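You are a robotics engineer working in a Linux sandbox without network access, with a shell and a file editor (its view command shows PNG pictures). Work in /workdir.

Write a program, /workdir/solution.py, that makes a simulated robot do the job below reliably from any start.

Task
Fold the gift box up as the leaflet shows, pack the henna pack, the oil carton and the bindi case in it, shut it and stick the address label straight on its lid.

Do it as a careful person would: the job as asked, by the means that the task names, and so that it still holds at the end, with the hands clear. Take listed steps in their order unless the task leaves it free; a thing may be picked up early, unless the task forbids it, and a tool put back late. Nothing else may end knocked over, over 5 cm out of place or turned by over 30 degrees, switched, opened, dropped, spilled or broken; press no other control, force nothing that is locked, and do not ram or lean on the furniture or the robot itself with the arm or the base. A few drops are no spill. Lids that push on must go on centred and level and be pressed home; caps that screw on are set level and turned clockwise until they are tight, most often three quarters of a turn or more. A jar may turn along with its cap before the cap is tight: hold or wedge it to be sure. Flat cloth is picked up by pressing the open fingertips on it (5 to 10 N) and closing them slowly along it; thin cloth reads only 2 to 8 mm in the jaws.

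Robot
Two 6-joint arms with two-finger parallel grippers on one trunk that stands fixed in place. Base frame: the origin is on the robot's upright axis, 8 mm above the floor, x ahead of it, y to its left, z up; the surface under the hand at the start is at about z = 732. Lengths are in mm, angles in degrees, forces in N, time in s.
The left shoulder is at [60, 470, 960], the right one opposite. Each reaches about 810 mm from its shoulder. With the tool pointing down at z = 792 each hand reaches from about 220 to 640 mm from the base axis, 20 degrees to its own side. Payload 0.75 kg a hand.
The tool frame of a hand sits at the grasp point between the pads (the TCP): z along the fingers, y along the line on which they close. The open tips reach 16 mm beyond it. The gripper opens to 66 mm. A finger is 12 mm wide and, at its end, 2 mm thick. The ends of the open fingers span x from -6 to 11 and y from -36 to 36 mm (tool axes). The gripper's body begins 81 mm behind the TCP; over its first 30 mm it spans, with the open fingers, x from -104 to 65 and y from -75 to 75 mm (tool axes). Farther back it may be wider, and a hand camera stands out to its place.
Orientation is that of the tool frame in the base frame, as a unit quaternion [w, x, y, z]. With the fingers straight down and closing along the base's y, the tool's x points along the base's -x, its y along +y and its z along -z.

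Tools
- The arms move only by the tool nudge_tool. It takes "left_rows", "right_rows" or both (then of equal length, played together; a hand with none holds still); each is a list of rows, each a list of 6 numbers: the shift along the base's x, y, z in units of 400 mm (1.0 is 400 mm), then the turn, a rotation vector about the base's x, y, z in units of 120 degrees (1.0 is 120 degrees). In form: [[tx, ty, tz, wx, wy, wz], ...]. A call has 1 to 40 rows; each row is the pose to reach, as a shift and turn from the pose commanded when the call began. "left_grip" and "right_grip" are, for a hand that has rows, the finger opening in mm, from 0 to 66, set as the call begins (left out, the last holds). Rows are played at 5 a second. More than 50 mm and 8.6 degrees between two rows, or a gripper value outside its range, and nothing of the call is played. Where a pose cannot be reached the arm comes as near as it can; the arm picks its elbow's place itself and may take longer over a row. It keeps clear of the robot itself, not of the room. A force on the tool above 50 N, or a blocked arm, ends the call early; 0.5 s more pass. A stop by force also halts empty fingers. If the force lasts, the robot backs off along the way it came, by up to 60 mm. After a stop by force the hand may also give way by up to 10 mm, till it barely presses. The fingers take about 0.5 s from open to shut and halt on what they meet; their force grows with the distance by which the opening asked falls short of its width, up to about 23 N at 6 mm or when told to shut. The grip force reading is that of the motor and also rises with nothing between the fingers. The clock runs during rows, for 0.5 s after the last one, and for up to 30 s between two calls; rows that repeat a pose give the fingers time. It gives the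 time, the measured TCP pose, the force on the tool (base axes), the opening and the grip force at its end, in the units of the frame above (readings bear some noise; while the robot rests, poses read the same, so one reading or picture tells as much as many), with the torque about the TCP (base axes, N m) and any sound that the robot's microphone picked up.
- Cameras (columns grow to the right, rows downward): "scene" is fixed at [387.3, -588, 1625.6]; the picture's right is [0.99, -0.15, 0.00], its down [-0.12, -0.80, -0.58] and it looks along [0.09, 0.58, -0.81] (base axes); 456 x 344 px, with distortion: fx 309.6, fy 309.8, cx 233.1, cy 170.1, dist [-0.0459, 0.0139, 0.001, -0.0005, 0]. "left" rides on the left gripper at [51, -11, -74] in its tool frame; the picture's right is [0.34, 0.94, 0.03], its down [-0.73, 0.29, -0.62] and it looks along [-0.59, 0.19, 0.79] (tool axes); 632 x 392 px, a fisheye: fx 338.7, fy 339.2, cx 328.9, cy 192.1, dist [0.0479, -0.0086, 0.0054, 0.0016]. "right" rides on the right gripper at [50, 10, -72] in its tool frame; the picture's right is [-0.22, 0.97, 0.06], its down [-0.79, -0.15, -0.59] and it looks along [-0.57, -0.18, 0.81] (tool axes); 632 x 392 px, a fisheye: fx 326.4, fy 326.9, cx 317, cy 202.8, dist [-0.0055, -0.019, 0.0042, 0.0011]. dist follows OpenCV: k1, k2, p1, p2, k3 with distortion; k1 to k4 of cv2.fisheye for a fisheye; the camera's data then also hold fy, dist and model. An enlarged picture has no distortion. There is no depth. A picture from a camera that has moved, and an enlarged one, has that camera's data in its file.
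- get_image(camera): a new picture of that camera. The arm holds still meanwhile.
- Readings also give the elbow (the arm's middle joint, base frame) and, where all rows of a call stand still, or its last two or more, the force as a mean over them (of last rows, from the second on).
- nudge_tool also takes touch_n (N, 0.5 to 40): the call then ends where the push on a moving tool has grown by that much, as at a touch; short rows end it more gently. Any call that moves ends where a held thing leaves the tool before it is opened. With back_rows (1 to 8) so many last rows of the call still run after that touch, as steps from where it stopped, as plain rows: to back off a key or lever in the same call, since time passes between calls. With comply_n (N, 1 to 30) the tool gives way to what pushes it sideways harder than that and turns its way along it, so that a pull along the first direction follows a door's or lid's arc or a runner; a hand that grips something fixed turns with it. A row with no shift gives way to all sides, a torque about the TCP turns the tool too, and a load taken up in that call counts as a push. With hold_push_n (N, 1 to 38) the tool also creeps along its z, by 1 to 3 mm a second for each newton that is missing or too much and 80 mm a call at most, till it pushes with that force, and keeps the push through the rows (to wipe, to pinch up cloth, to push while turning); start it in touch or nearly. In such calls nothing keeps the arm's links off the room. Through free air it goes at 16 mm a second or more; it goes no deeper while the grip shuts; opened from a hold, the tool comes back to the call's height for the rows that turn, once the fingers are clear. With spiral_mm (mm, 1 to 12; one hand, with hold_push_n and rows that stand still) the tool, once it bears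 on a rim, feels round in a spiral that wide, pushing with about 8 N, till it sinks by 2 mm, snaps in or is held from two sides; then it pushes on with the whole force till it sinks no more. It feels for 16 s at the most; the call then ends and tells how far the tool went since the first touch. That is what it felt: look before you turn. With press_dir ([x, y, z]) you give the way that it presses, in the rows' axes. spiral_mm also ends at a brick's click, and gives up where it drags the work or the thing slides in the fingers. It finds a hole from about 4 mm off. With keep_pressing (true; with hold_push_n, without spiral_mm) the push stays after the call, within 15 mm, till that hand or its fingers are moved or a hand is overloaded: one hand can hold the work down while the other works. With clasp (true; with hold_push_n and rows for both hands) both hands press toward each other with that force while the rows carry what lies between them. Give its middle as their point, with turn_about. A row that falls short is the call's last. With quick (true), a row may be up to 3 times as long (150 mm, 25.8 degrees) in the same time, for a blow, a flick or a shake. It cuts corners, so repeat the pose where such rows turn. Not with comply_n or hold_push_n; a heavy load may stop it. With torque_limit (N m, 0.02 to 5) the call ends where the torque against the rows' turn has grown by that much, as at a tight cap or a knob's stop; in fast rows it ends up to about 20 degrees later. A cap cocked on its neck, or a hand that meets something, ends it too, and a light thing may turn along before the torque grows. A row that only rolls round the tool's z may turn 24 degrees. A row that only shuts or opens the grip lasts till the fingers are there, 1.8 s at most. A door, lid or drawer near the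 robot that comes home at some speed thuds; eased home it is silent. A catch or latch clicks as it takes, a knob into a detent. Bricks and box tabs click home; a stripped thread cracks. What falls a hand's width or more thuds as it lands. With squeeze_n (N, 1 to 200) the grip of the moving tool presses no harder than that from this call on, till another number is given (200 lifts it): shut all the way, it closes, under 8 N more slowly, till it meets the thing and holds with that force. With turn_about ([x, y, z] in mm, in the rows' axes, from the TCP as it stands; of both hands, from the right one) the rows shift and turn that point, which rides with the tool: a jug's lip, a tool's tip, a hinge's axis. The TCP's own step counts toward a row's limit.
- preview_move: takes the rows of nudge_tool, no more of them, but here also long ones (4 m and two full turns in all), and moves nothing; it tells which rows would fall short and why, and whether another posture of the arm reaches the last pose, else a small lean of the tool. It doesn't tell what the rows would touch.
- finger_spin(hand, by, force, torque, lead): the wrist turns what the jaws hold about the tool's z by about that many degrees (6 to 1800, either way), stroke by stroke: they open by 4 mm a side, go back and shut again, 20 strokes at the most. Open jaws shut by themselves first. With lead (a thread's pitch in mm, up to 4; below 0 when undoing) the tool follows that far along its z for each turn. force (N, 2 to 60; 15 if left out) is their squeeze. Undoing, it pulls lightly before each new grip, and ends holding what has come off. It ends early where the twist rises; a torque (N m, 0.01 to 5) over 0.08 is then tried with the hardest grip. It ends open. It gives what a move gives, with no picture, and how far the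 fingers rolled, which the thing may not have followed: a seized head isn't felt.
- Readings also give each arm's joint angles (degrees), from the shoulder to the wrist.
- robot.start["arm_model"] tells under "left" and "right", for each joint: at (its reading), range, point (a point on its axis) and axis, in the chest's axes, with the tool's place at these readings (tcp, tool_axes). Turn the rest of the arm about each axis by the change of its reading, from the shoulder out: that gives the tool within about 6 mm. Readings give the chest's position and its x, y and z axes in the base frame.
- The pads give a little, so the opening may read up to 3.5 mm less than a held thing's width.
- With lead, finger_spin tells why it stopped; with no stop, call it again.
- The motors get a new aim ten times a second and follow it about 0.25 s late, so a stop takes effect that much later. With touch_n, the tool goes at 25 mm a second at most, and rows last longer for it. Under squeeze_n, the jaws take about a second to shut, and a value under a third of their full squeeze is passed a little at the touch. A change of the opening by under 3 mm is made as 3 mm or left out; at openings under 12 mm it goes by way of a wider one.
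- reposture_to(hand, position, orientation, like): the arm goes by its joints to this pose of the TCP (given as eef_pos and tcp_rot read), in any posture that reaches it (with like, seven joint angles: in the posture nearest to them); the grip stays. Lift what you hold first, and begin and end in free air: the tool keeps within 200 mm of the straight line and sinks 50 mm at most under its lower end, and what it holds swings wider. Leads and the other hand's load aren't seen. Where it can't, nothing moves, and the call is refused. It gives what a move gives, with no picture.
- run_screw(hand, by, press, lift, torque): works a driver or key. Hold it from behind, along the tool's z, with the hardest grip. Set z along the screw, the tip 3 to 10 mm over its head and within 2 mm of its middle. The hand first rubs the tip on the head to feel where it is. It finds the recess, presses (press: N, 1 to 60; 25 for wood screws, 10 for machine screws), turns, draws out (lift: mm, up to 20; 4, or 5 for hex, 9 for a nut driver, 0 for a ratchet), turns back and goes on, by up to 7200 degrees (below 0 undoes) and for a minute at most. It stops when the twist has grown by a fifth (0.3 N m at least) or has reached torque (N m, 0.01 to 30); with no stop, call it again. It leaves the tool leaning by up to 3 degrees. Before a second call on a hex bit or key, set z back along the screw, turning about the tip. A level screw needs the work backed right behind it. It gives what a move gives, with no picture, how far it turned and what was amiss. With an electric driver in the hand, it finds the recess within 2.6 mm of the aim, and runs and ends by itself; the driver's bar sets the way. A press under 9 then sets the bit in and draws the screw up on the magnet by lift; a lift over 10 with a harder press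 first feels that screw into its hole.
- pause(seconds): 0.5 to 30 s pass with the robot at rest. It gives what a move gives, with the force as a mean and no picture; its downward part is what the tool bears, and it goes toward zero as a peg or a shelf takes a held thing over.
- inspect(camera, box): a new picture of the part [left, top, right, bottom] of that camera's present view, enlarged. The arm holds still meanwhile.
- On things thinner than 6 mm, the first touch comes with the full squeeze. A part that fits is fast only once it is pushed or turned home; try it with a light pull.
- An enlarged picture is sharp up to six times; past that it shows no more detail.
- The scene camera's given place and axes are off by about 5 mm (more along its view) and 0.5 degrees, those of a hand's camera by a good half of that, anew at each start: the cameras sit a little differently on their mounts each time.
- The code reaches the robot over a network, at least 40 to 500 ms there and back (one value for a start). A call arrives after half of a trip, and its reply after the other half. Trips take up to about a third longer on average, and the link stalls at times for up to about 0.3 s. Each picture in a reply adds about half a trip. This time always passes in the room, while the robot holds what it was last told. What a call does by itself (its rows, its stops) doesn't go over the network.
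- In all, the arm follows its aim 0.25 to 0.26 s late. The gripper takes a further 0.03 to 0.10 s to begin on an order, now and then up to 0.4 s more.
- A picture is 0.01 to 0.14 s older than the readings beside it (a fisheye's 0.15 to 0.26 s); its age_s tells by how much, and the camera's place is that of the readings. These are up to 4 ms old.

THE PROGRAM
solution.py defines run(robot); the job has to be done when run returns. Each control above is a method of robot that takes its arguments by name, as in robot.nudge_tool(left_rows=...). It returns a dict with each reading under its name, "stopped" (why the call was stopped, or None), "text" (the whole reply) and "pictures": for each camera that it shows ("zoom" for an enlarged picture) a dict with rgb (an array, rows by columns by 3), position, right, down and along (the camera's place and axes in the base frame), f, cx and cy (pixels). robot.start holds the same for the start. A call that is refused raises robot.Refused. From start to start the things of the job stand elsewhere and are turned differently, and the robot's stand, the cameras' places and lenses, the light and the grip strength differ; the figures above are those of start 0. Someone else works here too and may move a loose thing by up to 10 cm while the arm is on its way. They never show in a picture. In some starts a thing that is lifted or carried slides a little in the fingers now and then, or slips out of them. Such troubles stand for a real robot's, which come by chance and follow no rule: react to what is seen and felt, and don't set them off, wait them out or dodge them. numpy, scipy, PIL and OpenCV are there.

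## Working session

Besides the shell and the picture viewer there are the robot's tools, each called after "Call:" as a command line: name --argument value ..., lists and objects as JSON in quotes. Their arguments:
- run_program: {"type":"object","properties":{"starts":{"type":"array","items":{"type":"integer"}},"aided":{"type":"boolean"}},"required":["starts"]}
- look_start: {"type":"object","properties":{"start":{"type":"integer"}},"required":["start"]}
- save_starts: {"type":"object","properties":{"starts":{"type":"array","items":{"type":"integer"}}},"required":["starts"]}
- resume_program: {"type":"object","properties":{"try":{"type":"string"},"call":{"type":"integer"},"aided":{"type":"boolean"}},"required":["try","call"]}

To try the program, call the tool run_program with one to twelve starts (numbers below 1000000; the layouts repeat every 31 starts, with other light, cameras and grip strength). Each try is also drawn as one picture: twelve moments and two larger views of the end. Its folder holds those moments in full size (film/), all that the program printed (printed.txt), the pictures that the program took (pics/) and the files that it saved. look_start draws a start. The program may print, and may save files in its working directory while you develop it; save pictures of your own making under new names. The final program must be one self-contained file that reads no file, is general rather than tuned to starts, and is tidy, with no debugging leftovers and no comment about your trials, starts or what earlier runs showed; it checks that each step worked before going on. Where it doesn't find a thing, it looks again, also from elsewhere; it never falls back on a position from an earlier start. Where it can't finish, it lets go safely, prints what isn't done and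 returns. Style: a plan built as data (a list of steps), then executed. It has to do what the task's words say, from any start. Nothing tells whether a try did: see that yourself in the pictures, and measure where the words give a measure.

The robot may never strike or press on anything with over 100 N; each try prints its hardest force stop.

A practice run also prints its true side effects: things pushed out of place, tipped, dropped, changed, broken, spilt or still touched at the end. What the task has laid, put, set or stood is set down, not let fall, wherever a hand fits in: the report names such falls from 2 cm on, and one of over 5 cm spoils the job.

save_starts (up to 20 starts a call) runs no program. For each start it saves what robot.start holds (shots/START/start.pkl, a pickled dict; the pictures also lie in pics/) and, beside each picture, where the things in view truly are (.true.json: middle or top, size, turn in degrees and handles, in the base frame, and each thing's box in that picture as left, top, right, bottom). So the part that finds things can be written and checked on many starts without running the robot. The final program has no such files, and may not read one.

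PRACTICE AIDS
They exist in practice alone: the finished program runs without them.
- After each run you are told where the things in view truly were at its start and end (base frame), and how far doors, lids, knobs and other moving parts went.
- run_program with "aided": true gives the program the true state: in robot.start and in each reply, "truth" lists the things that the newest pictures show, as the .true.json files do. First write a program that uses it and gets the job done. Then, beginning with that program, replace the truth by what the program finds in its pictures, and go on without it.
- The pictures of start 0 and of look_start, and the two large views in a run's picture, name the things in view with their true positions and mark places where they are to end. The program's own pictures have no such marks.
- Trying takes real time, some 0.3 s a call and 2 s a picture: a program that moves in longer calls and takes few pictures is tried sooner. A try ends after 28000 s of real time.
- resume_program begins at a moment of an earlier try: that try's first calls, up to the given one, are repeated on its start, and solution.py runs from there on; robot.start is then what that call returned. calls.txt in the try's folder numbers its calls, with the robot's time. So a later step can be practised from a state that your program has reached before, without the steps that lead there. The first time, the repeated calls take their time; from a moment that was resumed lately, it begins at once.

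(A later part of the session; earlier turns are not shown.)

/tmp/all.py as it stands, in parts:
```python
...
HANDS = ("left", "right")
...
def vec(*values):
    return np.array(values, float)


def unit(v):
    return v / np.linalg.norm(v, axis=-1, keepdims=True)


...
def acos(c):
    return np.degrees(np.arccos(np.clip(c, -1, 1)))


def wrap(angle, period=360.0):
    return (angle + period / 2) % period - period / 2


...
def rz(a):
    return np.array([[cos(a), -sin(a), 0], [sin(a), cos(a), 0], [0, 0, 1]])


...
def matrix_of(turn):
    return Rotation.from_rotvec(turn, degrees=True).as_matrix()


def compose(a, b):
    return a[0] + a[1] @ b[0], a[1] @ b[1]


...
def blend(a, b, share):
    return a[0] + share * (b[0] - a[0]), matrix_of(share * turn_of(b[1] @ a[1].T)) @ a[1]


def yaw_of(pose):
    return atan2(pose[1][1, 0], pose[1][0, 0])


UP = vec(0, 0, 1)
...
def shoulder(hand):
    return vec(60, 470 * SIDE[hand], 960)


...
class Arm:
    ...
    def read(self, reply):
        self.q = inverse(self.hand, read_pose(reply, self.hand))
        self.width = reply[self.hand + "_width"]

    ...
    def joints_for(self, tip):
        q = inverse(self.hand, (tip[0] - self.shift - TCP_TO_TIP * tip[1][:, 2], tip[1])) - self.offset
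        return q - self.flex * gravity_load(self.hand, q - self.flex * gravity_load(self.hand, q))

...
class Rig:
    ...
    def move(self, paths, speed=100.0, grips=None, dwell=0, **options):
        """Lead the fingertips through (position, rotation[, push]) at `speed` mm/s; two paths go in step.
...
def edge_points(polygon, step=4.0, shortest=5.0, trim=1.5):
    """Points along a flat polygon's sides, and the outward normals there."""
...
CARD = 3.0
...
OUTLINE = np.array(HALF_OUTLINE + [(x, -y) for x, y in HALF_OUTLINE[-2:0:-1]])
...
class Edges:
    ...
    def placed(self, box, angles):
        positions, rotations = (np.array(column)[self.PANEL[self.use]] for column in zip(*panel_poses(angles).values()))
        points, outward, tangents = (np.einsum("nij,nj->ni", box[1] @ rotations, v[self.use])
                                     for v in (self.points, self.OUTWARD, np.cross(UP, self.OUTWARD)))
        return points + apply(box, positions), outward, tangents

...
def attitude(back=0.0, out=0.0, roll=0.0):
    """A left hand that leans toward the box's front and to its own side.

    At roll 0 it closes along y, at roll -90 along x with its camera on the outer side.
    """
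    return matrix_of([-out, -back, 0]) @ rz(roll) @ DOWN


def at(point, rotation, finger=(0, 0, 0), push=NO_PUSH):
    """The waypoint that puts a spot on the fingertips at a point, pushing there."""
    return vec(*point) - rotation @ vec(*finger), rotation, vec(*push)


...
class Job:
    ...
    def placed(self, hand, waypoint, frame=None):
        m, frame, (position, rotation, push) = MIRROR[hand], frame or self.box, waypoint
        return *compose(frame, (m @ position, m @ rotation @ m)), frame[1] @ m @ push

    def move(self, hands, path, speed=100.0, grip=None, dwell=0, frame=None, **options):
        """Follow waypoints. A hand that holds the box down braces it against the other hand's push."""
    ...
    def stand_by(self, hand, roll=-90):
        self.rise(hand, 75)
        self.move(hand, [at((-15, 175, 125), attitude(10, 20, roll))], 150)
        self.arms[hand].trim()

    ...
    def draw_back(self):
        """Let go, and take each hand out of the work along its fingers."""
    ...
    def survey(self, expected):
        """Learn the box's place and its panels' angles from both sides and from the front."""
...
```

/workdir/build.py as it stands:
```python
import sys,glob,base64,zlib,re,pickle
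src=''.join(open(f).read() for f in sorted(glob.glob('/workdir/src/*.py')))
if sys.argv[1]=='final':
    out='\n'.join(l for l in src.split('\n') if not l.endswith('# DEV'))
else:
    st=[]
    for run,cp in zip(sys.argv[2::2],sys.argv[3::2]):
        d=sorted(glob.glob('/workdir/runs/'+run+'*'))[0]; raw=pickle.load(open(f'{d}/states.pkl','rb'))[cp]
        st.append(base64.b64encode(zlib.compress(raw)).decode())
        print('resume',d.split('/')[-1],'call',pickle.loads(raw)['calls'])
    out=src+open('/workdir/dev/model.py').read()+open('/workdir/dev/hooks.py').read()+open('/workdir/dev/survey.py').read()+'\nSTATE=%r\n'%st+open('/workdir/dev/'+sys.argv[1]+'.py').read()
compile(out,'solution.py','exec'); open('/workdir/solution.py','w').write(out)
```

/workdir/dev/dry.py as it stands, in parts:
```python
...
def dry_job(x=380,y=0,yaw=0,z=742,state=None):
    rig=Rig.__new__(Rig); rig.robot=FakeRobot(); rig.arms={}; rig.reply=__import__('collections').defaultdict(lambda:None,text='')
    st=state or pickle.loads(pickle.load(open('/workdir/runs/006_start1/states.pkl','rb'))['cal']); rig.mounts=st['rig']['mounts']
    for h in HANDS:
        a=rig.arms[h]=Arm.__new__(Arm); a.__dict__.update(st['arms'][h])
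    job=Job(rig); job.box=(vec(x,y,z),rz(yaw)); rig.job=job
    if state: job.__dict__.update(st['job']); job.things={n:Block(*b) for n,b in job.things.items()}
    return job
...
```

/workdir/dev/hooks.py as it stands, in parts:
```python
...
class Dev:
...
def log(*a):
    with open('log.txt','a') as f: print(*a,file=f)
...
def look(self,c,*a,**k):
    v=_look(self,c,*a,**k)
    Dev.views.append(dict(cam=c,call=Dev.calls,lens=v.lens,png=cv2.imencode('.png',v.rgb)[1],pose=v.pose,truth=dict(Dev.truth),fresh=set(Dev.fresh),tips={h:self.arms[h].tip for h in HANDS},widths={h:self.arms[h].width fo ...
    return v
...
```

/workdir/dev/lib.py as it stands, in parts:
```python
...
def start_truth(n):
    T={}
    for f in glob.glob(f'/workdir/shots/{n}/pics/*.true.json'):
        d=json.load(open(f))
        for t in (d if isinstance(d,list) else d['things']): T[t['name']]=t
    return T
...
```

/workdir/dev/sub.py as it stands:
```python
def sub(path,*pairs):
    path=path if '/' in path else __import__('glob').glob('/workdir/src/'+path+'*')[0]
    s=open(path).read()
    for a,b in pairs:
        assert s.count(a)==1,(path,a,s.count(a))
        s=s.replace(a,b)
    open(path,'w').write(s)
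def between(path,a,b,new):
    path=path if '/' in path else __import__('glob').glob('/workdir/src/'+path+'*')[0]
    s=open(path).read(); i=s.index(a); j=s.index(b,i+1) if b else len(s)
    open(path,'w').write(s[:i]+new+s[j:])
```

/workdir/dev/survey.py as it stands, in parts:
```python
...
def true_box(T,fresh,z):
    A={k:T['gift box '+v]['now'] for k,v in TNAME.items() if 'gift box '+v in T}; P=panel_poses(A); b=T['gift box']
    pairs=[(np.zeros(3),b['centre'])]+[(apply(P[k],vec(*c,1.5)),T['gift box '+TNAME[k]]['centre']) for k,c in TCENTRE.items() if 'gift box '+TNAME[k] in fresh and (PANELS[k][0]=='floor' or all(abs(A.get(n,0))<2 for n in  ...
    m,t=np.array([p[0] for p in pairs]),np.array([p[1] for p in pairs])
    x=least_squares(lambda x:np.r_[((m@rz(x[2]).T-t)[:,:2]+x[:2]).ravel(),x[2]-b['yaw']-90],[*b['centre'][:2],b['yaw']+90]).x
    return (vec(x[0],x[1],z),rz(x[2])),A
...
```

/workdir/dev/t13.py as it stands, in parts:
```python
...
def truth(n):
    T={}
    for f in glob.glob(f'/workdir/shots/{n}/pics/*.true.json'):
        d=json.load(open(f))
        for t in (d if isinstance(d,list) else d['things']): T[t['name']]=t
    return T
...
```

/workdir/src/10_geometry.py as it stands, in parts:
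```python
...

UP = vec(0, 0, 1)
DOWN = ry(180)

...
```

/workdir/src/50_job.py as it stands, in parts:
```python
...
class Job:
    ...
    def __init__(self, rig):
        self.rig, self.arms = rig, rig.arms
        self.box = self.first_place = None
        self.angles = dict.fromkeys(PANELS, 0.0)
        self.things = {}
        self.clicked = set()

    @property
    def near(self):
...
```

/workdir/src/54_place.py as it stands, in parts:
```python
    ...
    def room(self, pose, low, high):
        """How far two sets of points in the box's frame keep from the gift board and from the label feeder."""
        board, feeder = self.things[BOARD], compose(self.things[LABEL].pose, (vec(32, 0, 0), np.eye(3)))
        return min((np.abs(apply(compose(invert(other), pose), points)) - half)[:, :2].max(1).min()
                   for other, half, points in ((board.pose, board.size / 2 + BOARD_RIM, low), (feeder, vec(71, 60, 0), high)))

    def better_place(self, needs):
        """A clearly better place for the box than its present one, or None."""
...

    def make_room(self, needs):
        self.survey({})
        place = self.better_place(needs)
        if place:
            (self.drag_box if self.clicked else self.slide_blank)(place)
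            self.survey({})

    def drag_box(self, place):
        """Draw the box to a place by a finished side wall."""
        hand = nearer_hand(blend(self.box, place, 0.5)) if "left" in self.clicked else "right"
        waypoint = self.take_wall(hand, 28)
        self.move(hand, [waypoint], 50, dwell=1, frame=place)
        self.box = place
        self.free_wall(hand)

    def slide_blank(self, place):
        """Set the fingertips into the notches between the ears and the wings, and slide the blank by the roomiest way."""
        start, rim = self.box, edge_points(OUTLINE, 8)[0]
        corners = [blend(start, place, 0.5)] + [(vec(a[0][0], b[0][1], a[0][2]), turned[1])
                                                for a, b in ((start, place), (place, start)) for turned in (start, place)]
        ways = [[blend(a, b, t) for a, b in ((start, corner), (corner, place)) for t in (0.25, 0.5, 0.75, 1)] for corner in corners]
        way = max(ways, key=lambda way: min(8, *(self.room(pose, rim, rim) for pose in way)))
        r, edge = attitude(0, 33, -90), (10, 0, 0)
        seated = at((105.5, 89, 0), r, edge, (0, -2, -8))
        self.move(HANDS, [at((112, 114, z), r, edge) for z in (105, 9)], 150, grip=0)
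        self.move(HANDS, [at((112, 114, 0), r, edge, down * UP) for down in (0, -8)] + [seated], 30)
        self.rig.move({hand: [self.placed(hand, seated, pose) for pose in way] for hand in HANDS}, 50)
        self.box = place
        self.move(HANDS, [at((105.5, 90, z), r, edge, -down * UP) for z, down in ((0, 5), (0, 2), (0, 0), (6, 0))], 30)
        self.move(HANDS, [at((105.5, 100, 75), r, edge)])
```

```bash
cd /workdir && ./L 063 40 200; ./L 064 40 200
```

```text
runs/063_start9
13:13
#71 L [105 81 5] e[4.5 23.9 0.8] F[-4 -1 0] w0 R [105 -81 5] e[3.6 -21.9 0.1] F[0 2 1] w0 |  ['stops so far: 1, the hardest at 61 N', 'stopped in row 9 (right hand): the force on the tool passed its l
a hand ran into something
#72 L [110 106 9] e[-0.8 2.3 -0.5] F[2 -1 -1] w0 |  ['stops so far: 1, the hardest at 61 N']
#73 L [110 107 10] e[-0.3 1.9 -1.4] F[6 -0 -2] w20 |  ['stops so far: 1, the hardest at 61 N']
#74 L [109 129 44] e[-1.2 0.6 -3.8] F[-1 -0 -3] w20 |  ['stops so far: 1, the hardest at 61 N']
#75 R [111 -104 8] e[2.1 -3.1 -2.1] F[2 6 -3] w0 |  ['stops so far: 1, the hardest at 61 N']
#76 R [111 -105 9] e[2.1 -3.3 -2.2] F[1 4 -4] w20 |  ['stops so far: 1, the hardest at 61 N']
#77 R [111 -126 44] e[1.7 -2.8 -1.5] F[1 5 -4] w20 |  ['stops so far: 1, the hardest at 61 N']
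RESULT [-16.2  29.2   0. ] -28.8
#79 L [112 106 14] e[1 2.6 0.6] F[1 -0 1] w0 R [112 -106 14] e[1.3 -5.6 -2.1] F[1 1 1] w0 |  ['stops so far: 1, the hardest at 61 N']
#80 L [105 81 5] e[6.9 26.4 0.9] F[-3 1 1] w0 R [105 -81 5] e[5.6 -28.7 -0.3] F[1 3 0] w0 |  ['stops so far: 2, the hardest at 61 N', 'stopped in row 8 (right hand): the force on the tool passed its l
a hand ran into something
#81 L [112 109 9] e[-2.8 0.5 -1.6] F[-4 -1 -1] w0 |  ['stops so far: 2, the hardest at 61 N']
#82 L [112 109 10] e[-2.4 0.9 -2.2] F[5 -0 -1] w20 |  ['stops so far: 2, the hardest at 61 N']
#83 L [112 131 44] e[-0.4 0.4 -3.3] F[4 0 -3] w20 |  ['stops so far: 2, the hardest at 61 N']
#84 R [112 -111 8] e[1 -3.3 -1.6] F[2 6 -3] w0 |  ['stops so far: 2, the hardest at 61 N']
#85 R [112 -112 9] e[1.2 -2.8 -2.3] F[1 4 -3] w20 |  ['stops so far: 2, the hardest at 61 N']
#86 R [113 -133 44] e[3 -3.3 -0.7] F[2 4 -3] w20 |  ['stops so far: 2, the hardest at 61 N']
RESULT [38.8 54.2  0. ] -16.8
#88 L [112 106 14] e[2.1 1.7 1.7] F[2 1 2] w0 R [112 -106 14] e[3.3 -1.7 -2.2] F[2 -1 1] w0 |  ['stops so far: 2, the hardest at 61 N']
#89 L [105 81 5] e[7.6 26.3 0.6] F[-1 0 1] w0 R [105 -81 5] e[7.7 -24.6 0.3] F[1 1 -0] w0 |  ['stops so far: 3, the hardest at 61 N', 'stopped in row 8 (right hand): the force on the tool passed its l
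a hand ran into something
#90 L [113 109 9] e[-2.2 -0.9 -2.4] F[3 -1 -2] w0 |  ['stops so far: 3, the hardest at 61 N']
#91 L [113 109 9] e[-1 0.5 -1.8] F[7 -0 -3] w20 |  ['stops so far: 3, the hardest at 61 N']
#92 L [112 131 44] e[-0.1 1.4 -1.1] F[2 0 -3] w20 |  ['stops so far: 3, the hardest at 61 N']
#93 R [113 -107 8] e[1.1 -3.3 -1.5] F[1 4 -5] w0 |  ['stops so far: 3, the hardest at 61 N']
#94 R [113 -107 9] e[1.7 -3.4 -1.9] F[1 4 -4] w20 |  ['stops so far: 3, the hardest at 61 N']
#95 R [114 -129 44] e[1 -2.1 -1.6] F[1 4 -4] w20 |  ['stops so far: 3, the hardest at 61 N']
RESULT [-0.  0.  0.] -0.0
#97 L [112 106 14] e[1.3 1.3 4.9] F[2 -0 2] w0 R [112 -106 14] e[0.9 -4.3 -2 ] F[1 0 2] w0 |  ['stops so far: 3, the hardest at 61 N']
#98 L [105 81 5] e[4.9 25.7 0.7] F[-1 -0 3] w0 R [105 -81 5] e[6.6 -29.9 -1.1] F[0 -1 4] w0 |  ['stops so far: 4, the hardest at 62 N', 'stopped in row 8 (right hand): the force on the tool passed its
a hand ran into something
#99 L [110 108 9] e[-2.4 -0.8 -2.5] F[-1 -1 -2] w0 |  ['stops so far: 4, the hardest at 62 N']
#100 L [110 108 10] e[-0.5 0.1 -3 ] F[5 -1 -3] w20 | box[355,79,750] y-28 ['stops so far: 4, the hardest at 62 N']
#101 L [110 131 44] e[-1.3 -0.2 -4.1] F[-1 -1 -3] w20 |  ['stops so far: 4, the hardest at 62 N']
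#102 R [112 -113 7] e[0.8 -2.2 2.5] F[2 6 -4] w0 |  ['stops so far: 4, the hardest at 62 N']
#103 R [112 -113 8] e[0.5 -2.2 2 ] F[2 5 -4] w20 |  ['stops so far: 4, the hardest at 62 N']
#104 R [112 -134 43] e[-0.4 -1.1 2.5] F[2 5 -3] w20 |  ['stops so far: 4, the hardest at 62 N']
RESULT [-17.4  29.1   0. ] -28.3
END box[355, 79, 750] y-28 t0 
runs/064_start0
13:13
#68 L [-15 175 125] e[-0.1 -0.5 1.2] F[1 -3 -1] w66 | box[367,45,734] y18 t0 
#69 R [-15 -175 125] e[-0.7 -0 -1.3] F[-5 -1 1] w66 |  
#70 L [112 106 14] e[0.4 -0.9 0.2] F[-2 3 3] w0 R [112 -106 14] e[1.1 -0.2 0.9] F[-10 -2 2] w0 |  
the right hand cannot reach along its path
#71 L [112 106 17] e[1 -1.9 1.4] F[1 -1 -3] w0 |  
#72 L [112 107 18] e[-0.6 -0.3 0.3] F[3 -4 -4] w20 |  
#73 L [112 129 52] e[-1.5 0 -0.6] F[3 -3 -4] w20 |  
#74 R [113 -107 18] e[-0.3 0.5 -1.2] F[-8 -2 1] w0 |  
#75 R [113 -108 19] e[-0.5 0.7 -1.7] F[11 4 -4] w20 |  
#76 R [113 -130 53] e[-0.9 0.3 -2.1] F[11 3 -2] w20 |  
RESULT [-5.6 -2.   0. ] 17.2
#78 L [112 106 14] e[-1.2 -0.2 -0.5] F[-3 2 3] w0 R [112 -106 14] e[0.8 0.5 2.2] F[-6 -2 3] w0 |  
the right hand cannot reach along its path
#79 L [111 107 17] e[-1.8 0.2 -0.2] F[3 -4 -4] w0 |  
#80 L [111 108 17] e[-2.6 -0.1 -1.1] F[2 -3 -4] w20 |  
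#81 L [111 130 52] e[-1.5 -0.2 -0.5] F[3 -4 -3] w20 |  
#82 R [113 -107 18] e[0.1 1.2 0.4] F[8 2 -4] w0 |  
#83 R [113 -107 19] e[-1.1 0.1 -1 ] F[9 3 -3] w20 |  
#84 R [113 -130 54] e[-2.2 -1.3 -2.2] F[2 1 -3] w20 |  
RESULT [49.4 23.   0. ] 29.2
#86 L [112 106 14] e[-0.5 0.6 -0.4] F[-2 3 2] w0 R [112 -106 14] e[0.2 1 1.3] F[-5 -0 2] w0 |  
the right hand cannot reach along its path
#87 L [111 108 17] e[-1 -0.4 -1.7] F[4 -2 -3] w0 |  
#88 L [111 108 17] e[-1.2 0.3 -0.5] F[3 -3 -4] w20 |  
#89 L [111 130 52] e[-1.1 0.5 -0.8] F[3 -4 -3] w20 |  
#90 R [114 -106 19] e[0.9 2.2 1.5] F[7 3 -3] w0 |  
#91 R [114 -106 20] e[-0.4 2.3 0.7] F[9 3 -3] w20 |  
#92 R [114 -129 54] e[-0.3 -1 -2.1] F[11 2 -2] w20 |  
RESULT [ 0.1 -0.1  0. ] 0.0
#94 L [112 106 14] e[-0.6 -0.8 -1.3] F[-3 2 2] w0 R [112 -106 14] e[-0.9 0.5 1.6] F[-9 -3 2] w0 |  
the right hand cannot reach along its path
#95 L [111 106 16] e[-0.3 -2 0.5] F[2 -1 -3] w0 |  
#96 L [111 107 17] e[-0.2 -2 0.8] F[3 -3 -3] w20 |  
#97 L [112 129 51] e[-0.4 0.5 -0.4] F[3 -4 -4] w20 |  
#98 R [111 -107 19] e[-1.3 1.4 -1.3] F[12 5 -4] w0 |  
#99 R [111 -107 20] e[-1.6 1.5 -1.8] F[11 4 -4] w20 |  
#100 R [111 -130 54] e[-0.8 0.5 -1.7] F[11 4 -3] w20 |  
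RESULT [-5.6 -2.   0. ] 17.2
END box[367, 45, 734] y18 t0 
```

```bash
cd /workdir; head -22 runs/062_start9/log.txt | cut -c1-200; for s in 0 2 9; do echo == $s; grep -A16 "#### 3" runs/061_start$s/log.txt | cut -c1-200; done; grep -n "def slide_blank" -A28 runs/061_start0/solution.py | tail -20
```

```text
#68 L [-15 175 125] e[-1.1 0.4 -1 ] F[-5 0 0] w66 | box[356,79,750] y-29 t0 
#69 R [-15 -175 125] e[-0.2 1.5 1.4] F[-1 6 -1] w66 |  
#70 L [78 121 14] e[0.8 -0.3 2.5] F[1 0 2] w32 R [78 -121 14] e[-2 -0.6 0.6] F[1 2 1] w32 |  
#71 L [78 120 6] e[-0.4 0.4 -0.1] F[2 0 11] w32 R [78 -120 6] e[-1.5 -3.5 -1.9] F[-1 -3 10] w32 |  
#72 L [78 116 5] e[-6.3 -34.1 2.2] F[-4 2 -1] w32 R [78 -116 5] e[-3.4 11.5 9.2] F[1 0 -2] w32 | box[337,51,750] 
#73 L [78 116 11] e[-4.6 -34.8 1.1] F[3 0 -3] w32 R [78 -116 11] e[-4.4 13 8.6] F[1 2 -3] w32 |  
the flat box slipped from the fingers
#74 L [73 82 15] e[-1 0.4 -1.8] F[3 1 -2] w32 |  
#75 L [73 82 16] e[0.7 -0 -0.6] F[6 -1 -3] w52 |  
#76 L [67 91 55] e[0.3 0.3 -2.3] F[7 -0 -3] w52 |  
#77 R [73 -104 22] e[0.2 1.2 0.3] F[-0 2 -4] w32 |  
#78 R [73 -104 23] e[-0.6 2.7 1.2] F[1 6 -2] w52 |  
#79 R [67 -114 62] e[-0.1 -0.5 0.5] F[1 7 -2] w52 |  
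RESULT [-35.6   0.7   0. ] -29.4
#81 L [78 121 14] e[-0.9 -1.6 2 ] F[2 1 2] w32 R [78 -121 14] e[-0.6 -0.1 -0.1] F[1 1 2] w32 |  
#82 L [78 120 6] e[-2.1 0.1 -0 ] F[-0 1 9] w32 R [78 -120 6] e[-0.8 -2.8 -1.7] F[-0 -1 9] w32 |  
#83 L [78 116 5] e[-6 -35 3.7] F[-0 -1 -0] w32 R [78 -116 5] e[-3.2 11 8.3] F[-0 -2 -2] w32 | box[317,21,750] Lbe=1 
#84 L [78 116 11] e[-7.7 -35.5 -1 ] F[1 -1 -4] w32 R [78 -116 11] e[-2.5 13 8.2] F[1 1 -3] w32 |  
the flat box slipped from the fingers
#85 L [70 81 13] e[-1.2 -0.5 -2.4] F[-2 1 -2] w32 |  
#86 L [70 81 14] e[0.4 -0.6 -2.5] F[4 -0 -2] w52 |  
#87 L [65 91 53] e[0 -0.1 -2.6] F[7 -1 -2] w52 |  
== 0
#### 3 make room to fold
  survey 3 497 of 510
  seen [368.  44.] 17.2 err [-1.   0.5] -0.0 
  place [375.    40.   736.13] 0 cost 2 now 51
#76 L [78 122 14] e[-1.2 1.1 -0.7] F[0 -1 2] w32 R [78 -122 14] e[-0.4 0.1 0.7] F[0 0 2] w32 | box[367,45,734] y18 t0 
#77 L [78 116 14] e[-0.1 -2.9 0.3] F[0 3 -4] w33 R [78 -116 14] e[-0.6 1.6 -1.6] F[4 -3 -3] w33 | box[368,46,734] Lbe=12 Rbe=11 
#78 L [114 83 14] e[-7.9 -9.4 2.6] F[-2 3 1] w32 R [45 -139 14] e[-1.8 12.3 2.4] F[7 2 -3] w32 | y17 
#79 L [78 124 77] e[1.7 0.9 -0.9] F[0 -0 -3] w32 R [78 -124 77] e[1.3 -0.5 -1.7] F[-0 -1 -3] w32 |  
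  survey 3 -216 of 500
  survey 4 680 of 718
  seen [370.  44.] 16.5 err [-1.4  0.1] -0.0 
  place [375.    40.   736.13] 0 cost 2 now 48
CHECK FAILED make room to fold
  survey 3 496 of 508
  seen [370.  45.] 16.4 err [-1.2  1. ] -0.1 
  place [375.    40.   736.13] 0 cost 2 now 48
#99 L [78 122 14] e[-1.4 0.7 -0.8] F[0 -1 2] w32 R [78 -122 14] e[-0.4 1 1.1] F[1 -0 1] w32 |  
== 2
#### 3 make room to fold
  survey 3 570 of 600
  seen [307. -46.] -2.1 err [-0.7 -1.1] 0.1 
  place [369.   -45.   733.96] -8 cost 10 now 117
#76 L [78 122 14] e[-1.3 1.4 -1.8] F[0 -1 1] w32 R [78 -122 14] e[-0.3 -1.1 0.3] F[1 1 2] w32 | box[312,-44,734] y-2 t0 
#77 L [78 116 14] e[-4.9 -12.2 3.2] F[2 -1 -3] w32 R [78 -116 14] e[-4.3 10.5 2.6] F[-1 0 -3] w32 |  
TROUBLE Traceback (most recent call last):
  File "solution.py", line 1736, in carry_out
    step.action()
    ~~~~~~~~~~~^^
  File "solution.py", line 1691, in <lambda>
    return Step(f"make room to {title}", lambda: job.make_room(needs), lambda: not job.better_place(needs))
                                                 ~~~~~~~~~~~~~^^^^^^^
  File "solution.py", line 1134, in make_room
    (self.drag_box if self.clicked else self.slide_blank)(place)
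    ~~~~~~~~~~~~~~~~~~~~~~~~~~~~~~~~~~~~~~~~~~~~~~~~~~~~~^^^^^^^
  File "solution.py", line 1167, in slide_blank
== 9
#### 3 make room to fold
  survey 3 473 of 521
  seen [359.  75.] -28.8 err [-0.   1.2] -0.0 
  place [375.    40.   750.38] 0 cost 2 now 123
#76 L [78 122 14] e[0.5 -0.3 1.7] F[-1 1 1] w32 R [78 -122 14] e[-1.7 -1.4 0.3] F[-0 1 2] w32 | box[356,79,750] y-29 t0 
#77 L [78 116 14] e[-4.7 -19.6 -1 ] F[-1 -1 -3] w32 R [78 -116 14] e[-3.1 6.9 4.4] F[-1 0 -4] w32 | box[345,64,750] 
TROUBLE Traceback (most recent call last):
  File "solution.py", line 1736, in carry_out
    step.action()
    ~~~~~~~~~~~^^
  File "solution.py", line 1691, in <lambda>
    return Step(f"make room to {title}", lambda: job.make_room(needs), lambda: not job.better_place(needs))
                                                 ~~~~~~~~~~~~~^^^^^^^
  File "solution.py", line 1134, in make_room
    (self.drag_box if self.clicked else self.slide_blank)(place)
    ~~~~~~~~~~~~~~~~~~~~~~~~~~~~~~~~~~~~~~~~~~~~~~~~~~~~~^^^^^^^
  File "solution.py", line 1167, in slide_blank
1154-            return at((68, 131.4 + out, z), attitude(lean, 14), corner, (0, -inward, -down))
1155-
1156-        def both(spots, frames, speed, **options):
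1157-            self.rig.move({hand: [self.placed(hand, spot(leans[hand], *values), frame) for frame in frames for values in spots]
1158-                           for hand in HANDS}, speed, **options)
1159-
1160-        corner = (10, 16, 0)
1161-        leans = {hand: next((lean for lean in (8, 20, 30) if all(self.can_follow(hand, [spot(lean, 6, 0), spot(lean, 6, 105)], pose)
1162-                                                                 for pose in [start] + way)), 40) for hand in HANDS}
1163-        both([(6, 105), (6, 9)], [start], 150, grips=dict.fromkeys(HANDS, 32))
1164-        both([(6, 1), (6, 1, 0, 5), (2, 0, 2, 5)] + [(0, 0, 5, down) for down in (5, 4, 3, 2, 1)] + [(0, z, 5) for z in (0, 2, 5, 9)],
1165-             [start], 25, dwell=1)
1166-        if sum(self.where(hand, corner)[1] for hand in HANDS) < 252:
1167-            raise Failed("the flat box slipped from the fingers")
1168-        both([(0, 9, 5)], way, 50, dwell=1)
1169-        self.box = place
1170-        both([(0, 4, 5), (0, 4), (8, 5), (8, 72)], [place], 80)
1171-
1172-    # ------------------------------------------------------------ folding
1173-
```

```bash
cd /workdir
python3 - <<'E'
exec(open('/workdir/dev/sub.py').read())
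between('54','    def make_room','    def drag_box','''    def make_room(self, needs):
        self.survey({})
        start, place = self.box, self.better_place(needs)
        if place:
            (self.drag_box if self.clicked else self.slide_blank)(place)
            self.survey({})
            if apart(self.box, place) > 0.6 * apart(start, place):
                self.clings = not self.clings

''')
between('54','    def slide_blank',None,'''    def slide_blank(self, place):
        """Slide the flat blank by the roomiest way: under the fingertips or, if it clings to the table, by two notches."""
        start, rim = self.box, edge_points(OUTLINE, 8)[0]
        corners = [blend(start, place, 0.5)] + [(vec(a[0][0], b[0][1], a[0][2]), turned[1])
                                                for a, b in ((start, place), (place, start)) for turned in (start, place)]
        ways = [[blend(a, b, t) for a, b in ((start, corner), (corner, place)) for t in (0.25, 0.5, 0.75, 1)] for corner in corners]
        way = max(ways, key=lambda way: min(8, *(self.room(pose, rim, rim) for pose in way)))

        def spot(hand, pose, point, force):
            """The hand leans so that the arm stays stretched: a folded arm digs its fingertips in as they slide."""
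            point, r, _ = self.placed(hand, at(point, attitude(roll=70)), pose)
            ray = (point - shoulder(hand)) * (1, 1, 0)
            r = matrix_of(min(8, acos((np.linalg.norm(ray) - 540) / 216) - 90) * np.cross(UP, unit(ray))) @ r
            return at(point, r, max(itertools.product((-5, 10), (-2, 2), (0,)), key=lambda corner: -r[2] @ corner) @ np.outer(r[2], r[2]), -force * UP)

        def both(spots, speed, **options):
            self.rig.move({hand: [spot(hand, *values) for values in spots] for hand in HANDS}, speed, **options)

        landing, seat, force = (vec(112, 110, 0), vec(107, 97, 0), 4) if self.clings else (vec(30, 125, CARD), vec(30, 125, CARD), 8)
        both([(start, landing + z * UP, 0) for z in (105, 9)], 150, grips=dict.fromkeys(HANDS, 0))
        both([(start, landing, 0), (start, landing, force), (start, seat, force)], 30)
        both([(pose, seat, force) for pose in way] + [(place, seat, share * force) for share in (1, 0.8, 0.6, 0.4, 0.2, 0)], 45)
        both([(place, seat + z * UP, 0) for z in (5, 72)], 100)
        self.box = place
''')
sub('50',("        self.clicked = set()\n","        self.clicked = set()\n        self.clings = False\n"))
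sub('10',("UP = vec(0, 0, 1)\n","def apart(a, b):\n    return np.linalg.norm(a[0] - b[0]) + 2 * abs(wrap(yaw_of(a) - yaw_of(b)))\n\n\nUP = vec(0, 0, 1)\n"))
E
cat dev/dryfull.py; cat dev/dry.py | head -80
```

```text
import sys; ARGS=sys.argv[1:]; sys.argv=['x']
exec(open('/workdir/dev/dry.py').read())
import traceback,os
def track_box(v,b,a,r): return b,a
def agreement(*a): return np.ones(9)
def search_block(v,name,*a): return TB[name]
def match_block(v,name,*a): return TB[name]
def fit_block(v,g,*a): return g,np.ones(len(v))
Job.holds=lambda s,g:(setattr(s.arms['left'],'width',g.size[1]-1) or True)
Job.packed=lambda s,n:bool(list(itertools.islice(s.look_round('left',s.box[0],270),2)))
_ls=Job.label_sits; Job.label_sits=lambda s:_ls(s) or True
def one(n):
    global TB
    import io,contextlib; buf=io.StringIO()
    with contextlib.redirect_stdout(buf):
        T=start_truth(n); b=T['gift box']; job=dry_job(*b['centre'][:2],b['yaw']+90,b['centre'][2]-1.5); job.first_place=job.box
        if glob.glob('/workdir/runs/055_start%d'%n): T=pickle.load(open('/workdir/runs/055_start%d/views.pkl'%n,'rb'))[-1]['truth']
        TB={g:true_block(g,T) for g in GOODS+(BOARD,LABEL) if g in T}
        if len(TB)<5: return '%d incomplete'%n
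        if abs(wrap(yaw_of(TB[LABEL].pose)))>90: TB[LABEL].pose=TB[LABEL].pose[0],TB[LABEL].pose[1]@rz(180)
        P=[]
        for i,s in enumerate(make_plan(job)):
            if i==0: continue
            try: s.action(); s.check()
            except Exception: print(i,traceback.format_exc()[-600:]); break
            if 'room' in s.title: P.append('%s %.0f'%(job.box[0][:2].round(),yaw_of(job.box)))
    return '== %d %s\n'%(n,P)+'\n'.join(dict.fromkeys(buf.getvalue().split('\n')))
from multiprocessing import Pool
print(''.join(Pool(2).map(one,eval(ARGS[0]))))
# dry run of an experiment with ideal motion: reach, plate, hand-hand and table clearances; draws moments
exec(open('/workdir/dev/lib.py').read()); exec(open('/workdir/dev/model.py').read())
exec(open('/workdir/dev/survey.py').read())
SHOTS=[]; VERBOSE=True; WORST={}
def log(*a): pass
def checkpoint(*a): pass
def snap(*a,**k): pass
def tstate(): return ''
def tchange(): return ''
def relocate(job): pass
class Dev: truth=pickle.loads(pickle.load(open('/workdir/runs/049_start1/states.pkl','rb'))['sides'])['truth']
Rig.look=lambda *a:None
class FakeRobot:
    def pause(s,**k): return {}
def dry_job(x=380,y=0,yaw=0,z=742,state=None):
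    rig=Rig.__new__(Rig); rig.robot=FakeRobot(); rig.arms={}; rig.reply=__import__('collections').defaultdict(lambda:None,text='')
    st=state or pickle.loads(pickle.load(open('/workdir/runs/006_start1/states.pkl','rb'))['cal']); rig.mounts=st['rig']['mounts']
    for h in HANDS:
        a=rig.arms[h]=Arm.__new__(Arm); a.__dict__.update(st['arms'][h])
    job=Job(rig); job.box=(vec(x,y,z),rz(yaw)); rig.job=job
    if state: job.__dict__.update(st['job']); job.things={n:Block(*b) for n,b in job.things.items()}
    return job
def _rows(self,steps):
    self.todo=steps; return []
def _play(self,call):
    import inspect
    who='/'.join(f.function for f in inspect.stack(0)[2:7] if f.function not in('move','<module>','experiment','<lambda>','dry','_m','one','mapstar','worker','run'))
    hs=[h for h in HANDS if h+'_rows' in call]; res={}
    cards={n:apply(p,edge_points(PANELS[n][3],8)[0]+1.5*UP) for n,p in panel_poses(self.job.angles).items()}
    def note(k,v):
        res[k]=min(res.get(k,(999,)),v)
    for h in hs:
        if h+'_grip' in call: self.arms[h].width=call[h+'_grip']
    for i in range(len(self.arms[hs[0]].todo)):
        for h in hs:
            a=self.arms[h]; t,a.push=a.todo[i]; q=a.joints_for(t); note('jump',(-np.abs(q-a.q).max(),i)); a.q=a.aim=q
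            m=np.minimum(q-JOINT_LOW,JOINT_HIGH-q); note('joint',(m.min(),'j%d'%m.argmin(),i)); note('plate',(*plate_gap(h,t,a.width),i))
            for k,p in hand_model(a.width).items():
                b=apply(compose(invert(self.job.box),t),p[1])
                if not k.startswith('fin'): note('table',(b[:,2].min(),k,i))
                if (b[:,2]<82).any(): note('wide',(-np.abs(b[b[:,2]<82,1]).max(),k,i))
                if not k.startswith('fin'):
                    for n,c in cards.items(): note('card',((apply(compose(invert(t),self.job.box),c)@p[2][:,:3].T+p[2][:,3]).max(1).min(),k,n,i))
        L,R=self.arms['left'],self.arms['right']; note('hands',(*hand_gap(L.tip,L.width,R.tip,R.width),i))
    bad={k:v for k,v in res.items() if v[0]<dict(joint=2,plate=3,table=12,hands=8,wide=-2400,card=2,jump=-25)[k]}
    if bad and VERBOSE: print(' ',who,hs[0][0].upper(),'; '.join('%s %.0f %s'%(k,v[0],' '.join(map(str,v[1:]))) for k,v in bad.items()))
    return 'click'
Arm.rows_for=_rows; Rig.play=_play; _reaches=Arm.reaches
_move=Rig.move
def _m(self,*a,**k):
    Arm.reaches=lambda s,t,m=0:True
    try: return _move(self,*a,**k)
    finally: Arm.reaches=_reaches
Rig.move=_m
def render(hands,A,title='',eyes=((-1,0.0,0.25),(0,1,0.1),(-0.01,0,1)),size=330,scale=0.62):
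    tris=[]
    for k,p in panel_polys(A).items():
        for i in range(1,len(p)-1): tris.append((p[[0,i,i+1]],(255,150,190)))
    for (t,w),c in zip(hands,((120,160,255),(130,220,130))):
        for v,_,_,sim in hand_model(w).values():
            for s in sim: tris.append((apply(t,v[s]),c))
    ims=[]
    for e in eyes:
        e=unit(vec(*e)); r=unit(np.cross(-e,UP)); u=np.cross(r,-e); M=np.array([r,-u,e]); im=np.full((size,size,3),255,np.uint8); Z=np.full((size,size),-1e9)
        for t,c in tris:
            p=(t-vec(20,0,90))@M.T*scale+[size/2,size/2,0]; n=np.cross(p[1]-p[0],p[2]-p[0])
            if np.linalg.norm(n)<1e-6: continue
            n=unit(n); m=np.zeros((size,size),np.uint8); cv2.fillConvexPoly(m,np.round(p[:,:2]).astype(np.int32),1); yy,xx=np.nonzero(m)
            z=np.clip(p[0,2]-(n[0]*(xx-p[0,0])+n[1]*(yy-p[0,1]))/(n[2]+1e-9),p[:,2].min(),p[:,2].max()); k=z>Z[yy,xx]
            Z[yy[k],xx[k]]=z[k]; im[yy[k],xx[k]]=np.array(c)*(0.45+0.55*abs(n@unit(vec(.4,-.6,1))))
        ims.append(im)
    im=np.hstack(ims); cv2.putText(im,title,(3,14),0,.5,(0,0,0)); return im
def draw(job,title='',**A):
    import os
    if title not in os.environ.get('DRAW','').split(','): return
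    SHOTS.append(render([(compose(invert(job.box),a.tip),a.width) for a in job.arms.values()],A,title))
def show(cols=1):
    while len(SHOTS)%cols: SHOTS.append(SHOTS[0]*0)
    save('m',np.vstack([np.hstack(SHOTS[i:i+cols]) for i in range(0,len(SHOTS),cols)]))
if len(sys.argv)>1 and sys.argv[0].endswith('dry.py'):
```

```bash
cd /workdir && python3 - <<'E'
exec(open('/workdir/dev/sub.py').read())
sub('54',("            return at(point, r, max(itertools.product((-5, 10), (-2, 2), (0,)), key=lambda corner: -r[2] @ corner) @ np.outer(r[2], r[2]), -force * UP)\n",
"            return at(point - min(r[2] @ (x, y, 0) for x in (-5, 10) for y in (-2, 2)) * UP, r, push=-force * UP)\n"))
E
cat > dev/dryslide.py <<'E'
import sys; sys.argv=['x']
exec(open('/workdir/dev/dry.py').read())
for n in range(20):
  for cl in (False,True):
    T=start_truth(n); b=T['gift box']; job=dry_job(*b['centre'][:2],b['yaw']+90,b['centre'][2]-1.5); job.first_place=job.box
    job.room=lambda *a:10; job.clings=cl
    for h in HANDS: job.arms[h].q=job.arms[h].aim=job.arms[h].joints_for(job.placed(h,at((-15, 175, 125), attitude(10, 20, -90)))[:2])
    if not cl: print(n,job.box[0].round(),round(yaw_of(job.box)))
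    job.slide_blank((vec(375,np.clip(job.box[0][1],-60,40),job.box[0][2]),rz(0)))
    for h in HANDS: job.stand_by(h)
E
python3 dev/dryslide.py
```

```text
0 [367.  45. 732.] 18
1 [384.  35. 744.] -3
2 [312. -44. 732.] -2
3 [294. -52. 744.] -7
4 [ 319. -152.  732.] 7
5 [305. -57. 738.] -8
6 [293. -26. 734.] 7
7 [372. -31. 736.] 17
8 [335.   2. 750.] 2
9 [356.  79. 748.] -29
10 [300. -40. 744.] -7
11 [373.  26. 740.] -11
12 [324. -16. 742.] -1
13 [ 376. -114.  748.] -10
14 [341. -29. 748.] 19
15 [ 342. -157.  738.] 19
16 [318. -61. 744.] 0
17 [400.  96. 742.] 27
  both/slide_blank L joint -5 j4 33; table 2 rail 33; card 1 rail right inner 33
  both/slide_blank L joint -6 j4 1; table -8 rail 5; card -6 rail right outer 1
  both/slide_blank L joint -2 j4 0; table -2 rail 0; card -1 rail right inner 0
18 [299.  14. 738.] 1
19 [324. -14. 742.] 0
```

```bash
cd /workdir && python3 - <<'E'
exec(open('/workdir/dev/sub.py').read())
sub('54',("min(8, acos((np.linalg.norm(ray) - 540) / 216) - 90)","np.interp(np.linalg.norm(ray), (510, 650, 730), (8, -29, -44))"))
E
python3 dev/dryslide.py | grep -B1 both
cat > dev/e63.py <<'E'
def tbox(): return true_box(Dev.truth,Dev.fresh,Dev.truth['gift box']['centre'][2]-1.5)
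def reloc(job):
    job.rig.look('scene'); b,A=tbox(); b=compose(job.G,b); job.box=(vec(*b[0][:2],job.box[0][2]),rz(yaw_of(b)))
def experiment(job):
    a=job.box; b=(vec(375,45,a[0][2]),rz(0)); c=(vec(305,0,a[0][2]),rz(-8))
    for h in HANDS: job.stand_by(h)
    for p,job.clings in ((b,0),(c,0),(b,0),(c,1),(b,1),(a,1)):
        try: job.slide_blank(p)
        except Failed as e: log(e); job.draw_back()
        reloc(job); log('RESULT',job.clings,(job.box[0]-p[0]).round(1),round(yaw_of(job.box)-yaw_of(p),1))
E
python3 build.py e63 061_start9 s3 061_start0 s3
```

```text
resume 061_start9 call 67
resume 061_start0 call 67
```

Call:
resume_program --try "061_start9" --call 67 --aided true

```text
start 9: the program ran to its end; ended at 200 s after 47 calls; force stops 2, the hardest at 54 N; side effects: none; picture: runs/065_start9/film.png
truly, at the start (base frame, mm): gift box middle [356.0, 79.0, 750.0], turned -119.0 degrees; henna pack middle [260.0, 308.0, 765.0], turned -14.0 degrees; gift box inside top [360.0, 77.0, 752.0], turned -119.0 degrees; oil carton middle [314.0, 393.0, 767.0], turned -103.0 degrees; bindi case middle [326.0, 472.0, 764.0], turned -25.0 degrees; address label middle [417.0, -300.0, 824.0], turned -65.0 degrees; gift box right outer wall middle [301.0, -22.0, 750.0], turned to -0.0 degrees (shut 90.0, open 0.0); gift box right wall top middle [287.0, -48.0, 750.0], turned to -0.0 degrees (shut 90.0, open 0.0); gift box right front ear middle [238.0, 22.0, 750.0], turned to -0.0 degrees (shut 90.0, open 0.0); gift box right inner wall middle [273.0, -74.0, 750.0], turned to 0.0 degrees (shut 90.0, open 0.0); gift box right back ear middle [372.0, -52.0, 750.0], turned to 0.0 degrees (shut 90.0, open 0.0); gift box front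 wall middle [288.0, 116.0, 750.0], turned to 0.0 degrees (shut 90.0, open 0.0); gift box back wall middle [425.0, 42.0, 750.0], turned to -0.0 degrees (shut 90.0, open 0.0); gift board middle [287.0, 398.0, 752.0], turned 172.0 degrees; gift box right lid wing middle [446.0, -80.0, 750.0], turned to 0.0 degrees (shut 90.0, open 0.0); gift box lid middle [492.0, 5.0, 750.0], turned to -0.0 degrees (shut 90.0, open 0.0)
truly, at the end (base frame, mm): gift box middle [340.0, 60.0, 750.0], turned -103.0 degrees; henna pack middle [260.0, 308.0, 765.0], turned -14.0 degrees; gift box inside top [344.0, 59.0, 752.0], turned -103.0 degrees; oil carton middle [314.0, 393.0, 767.0], turned -103.0 degrees; bindi case middle [326.0, 472.0, 764.0], turned -25.0 degrees; address label middle [417.0, -300.0, 824.0], turned -65.0 degrees; gift box left back ear middle [439.0, 147.0, 750.0], turned to 0.0 degrees (shut 90.0, open 0.0); gift box right back ear middle [390.0, -62.0, 750.0], turned to -0.0 degrees (shut 90.0, open 0.0); gift box right lid wing middle [469.0, -69.0, 750.0], turned to 0.0 degrees (shut 90.0, open 0.0); gift box left lid wing middle [513.0, 118.0, 750.0], turned to 0.0 degrees (shut 90.0, open 0.0); gift box back wall middle [416.0, 42.0, 750.0], turned to -0.0 degrees (shut 90.0, open 0.0); gift box left outer wall middle [366.0, 172.0, 750.0], turned to 0.2 degrees (shut 90.0, open 0.0); gift box lid middle [490.0, 25.0, 750.0], turned to 0.0 degrees (shut 90.0, open 0.0); gift box left wall top middle [373.0, 201.0, 750.0], turned to 0.1 degrees (shut 90.0, open 0.0); gift box right outer wall middle [313.0, -52.0, 750.0], turned to -0.0 degrees (shut 90.0, open 0.0); gift box right wall top middle [306.0, -81.0, 750.0], turned to 0.2 degrees (shut 90.0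, open 0.0)
truly, parts that move: gift box right outer wall turns from 90 (shut) to 0 (open) degrees: -0 at the start, -0.2 to -0 on the way, -0 at the end; gift box right wall top turns from 90 (shut) to 0 (open) degrees: -0 at the start, -0 to 0.2 on the way, 0.2 at the end; gift box right front ear turns from 90 (shut) to 0 (open) degrees: -0 at the start, -0 to -0 on the way, 0 at the end; gift box right inner wall turns from 90 (shut) to 0 (open) degrees: 0 at the start, 0 to 0.1 on the way, 0.1 at the end; gift box right back ear turns from 90 (shut) to 0 (open) degrees: 0 at the start, -0.2 to 1.4 on the way, -0 at the end; gift box front wall turns from 90 (shut) to 0 (open) degrees: 0 at the start, 0 to 0 on the way, 0 at the end; gift box back wall turns from 90 (shut) to 0 (open) degrees: -0 at the start, -0 to 0.3 on the way, -0 at the end; gift box right lid wing turns from 90 (shut) to 0 (open) degrees: 0 at the start, -0.3 to 0.1 on the way, 0 at the end
```

Call:
resume_program --try "061_start0" --call 67 --aided true

```text
start 0: the program ran to its end; ended at 168 s after 32 calls; force stops 0; side effects: none; picture: runs/066_start0/film.png
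truly, at the start (base frame, mm): gift box middle [367.0, 45.0, 734.0], turned -72.0 degrees; henna pack middle [540.0, 341.0, 749.0], turned 67.0 degrees; gift box inside top [371.0, 46.0, 735.0], turned -72.0 degrees; oil carton middle [470.0, 352.0, 752.0], turned 85.0 degrees; bindi case middle [412.0, 369.0, 748.0], turned 121.0 degrees; address label middle [425.0, -357.0, 808.0], turned -62.0 degrees; gift box right front ear middle [326.0, -80.0, 734.0], turned to -0.0 degrees (shut 90.0, open 0.0); gift box right outer wall middle [402.0, -65.0, 734.0], turned to -0.0 degrees (shut 90.0, open 0.0); gift box right wall top middle [411.0, -93.0, 734.0], turned to -0.0 degrees (shut 90.0, open 0.0); gift box right inner wall middle [419.0, -121.0, 734.0], turned to -0.0 degrees (shut 90.0, open 0.0); gift box front wall middle [293.0, 22.0, 734.0], turned to 0.0 degrees (shut 90.0, open 0.0); gift box right back ear middle [472.0, -34.0, 734.0], turned to 0.0 degrees (shut 90.0, open 0.0); gift box back wall middle [441.0, 69.0, 734.0], turned to -0.0 degrees (shut 90.0, open 0.0); gift box left inner wall middle [314.0, 211.0, 734.0], turned to -0.0 degrees (shut 90.0, open 0.0); gift box right lid wing middle [544.0, 0.0, 734.0], turned to 0.0 degrees (shut 90.0, open 0.0); gift box left wall top middle [323.0, 183.0, 734.0], turned to -0.0 degrees (shut 90.0, open 0.0)
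truly, at the end (base frame, mm): gift box middle [372.0, 27.0, 734.0], turned -72.0 degrees; henna pack middle [540.0, 341.0, 749.0], turned 67.0 degrees; gift box inside top [376.0, 28.0, 735.0], turned -72.0 degrees; oil carton middle [470.0, 352.0, 752.0], turned 85.0 degrees; bindi case middle [412.0, 369.0, 748.0], turned 121.0 degrees; address label middle [425.0, -357.0, 808.0], turned -62.0 degrees; gift box right back ear middle [479.0, -51.0, 734.0], turned to 0.1 degrees (shut 90.0, open 0.0); gift box left back ear middle [411.0, 153.0, 734.0], turned to 0.0 degrees (shut 90.0, open 0.0); gift box left lid wing middle [489.0, 167.0, 734.0], turned to 0.0 degrees (shut 90.0, open 0.0); gift box right lid wing middle [550.0, -15.0, 734.0], turned to 0.0 degrees (shut 90.0, open 0.0); gift box back wall middle [446.0, 52.0, 734.0], turned to -0.0 degrees (shut 90.0, open 0.0); gift box lid middle [519.0, 76.0, 734.0], turned to 0.0 degrees (shut 90.0, open 0.0); gift box right outer wall middle [408.0, -82.0, 734.0], turned to -0.0 degrees (shut 90.0, open 0.0); gift box left outer wall middle [336.0, 136.0, 734.0], turned to -0.0 degrees (shut 90.0, open 0.0); gift box left wall top middle [327.0, 165.0, 734.0], turned to 0.2 degrees (shut 90.0, open 0.0); gift box right wall top middle [418.0, -110.0, 734.0], turned to 0.1 degrees (shut 90.0, open 0.0)
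truly, parts that move: gift box right front ear turns from 90 (shut) to 0 (open) degrees: -0 at the start, -0 to -0 on the way, 0 at the end; gift box right outer wall turns from 90 (shut) to 0 (open) degrees: -0 at the start, -0 to -0 on the way, -0 at the end; gift box right wall top turns from 90 (shut) to 0 (open) degrees: -0 at the start, -0 to 0.2 on the way, 0.1 at the end; gift box right inner wall turns from 90 (shut) to 0 (open) degrees: -0 at the start, -0 to -0 on the way, -0 at the end; gift box front wall turns from 90 (shut) to 0 (open) degrees: 0 at the start, 0 to 0 on the way, 0 at the end; gift box right back ear turns from 90 (shut) to 0 (open) degrees: 0 at the start, 0 to 0.1 on the way, 0.1 at the end; gift box back wall turns from 90 (shut) to 0 (open) degrees: -0 at the start, -0 to -0 on the way, -0 at the end; gift box left inner wall turns from 90 (shut) to 0 (open) degrees: -0 at the start, -0 to -0 on the way, -0 at the end
```

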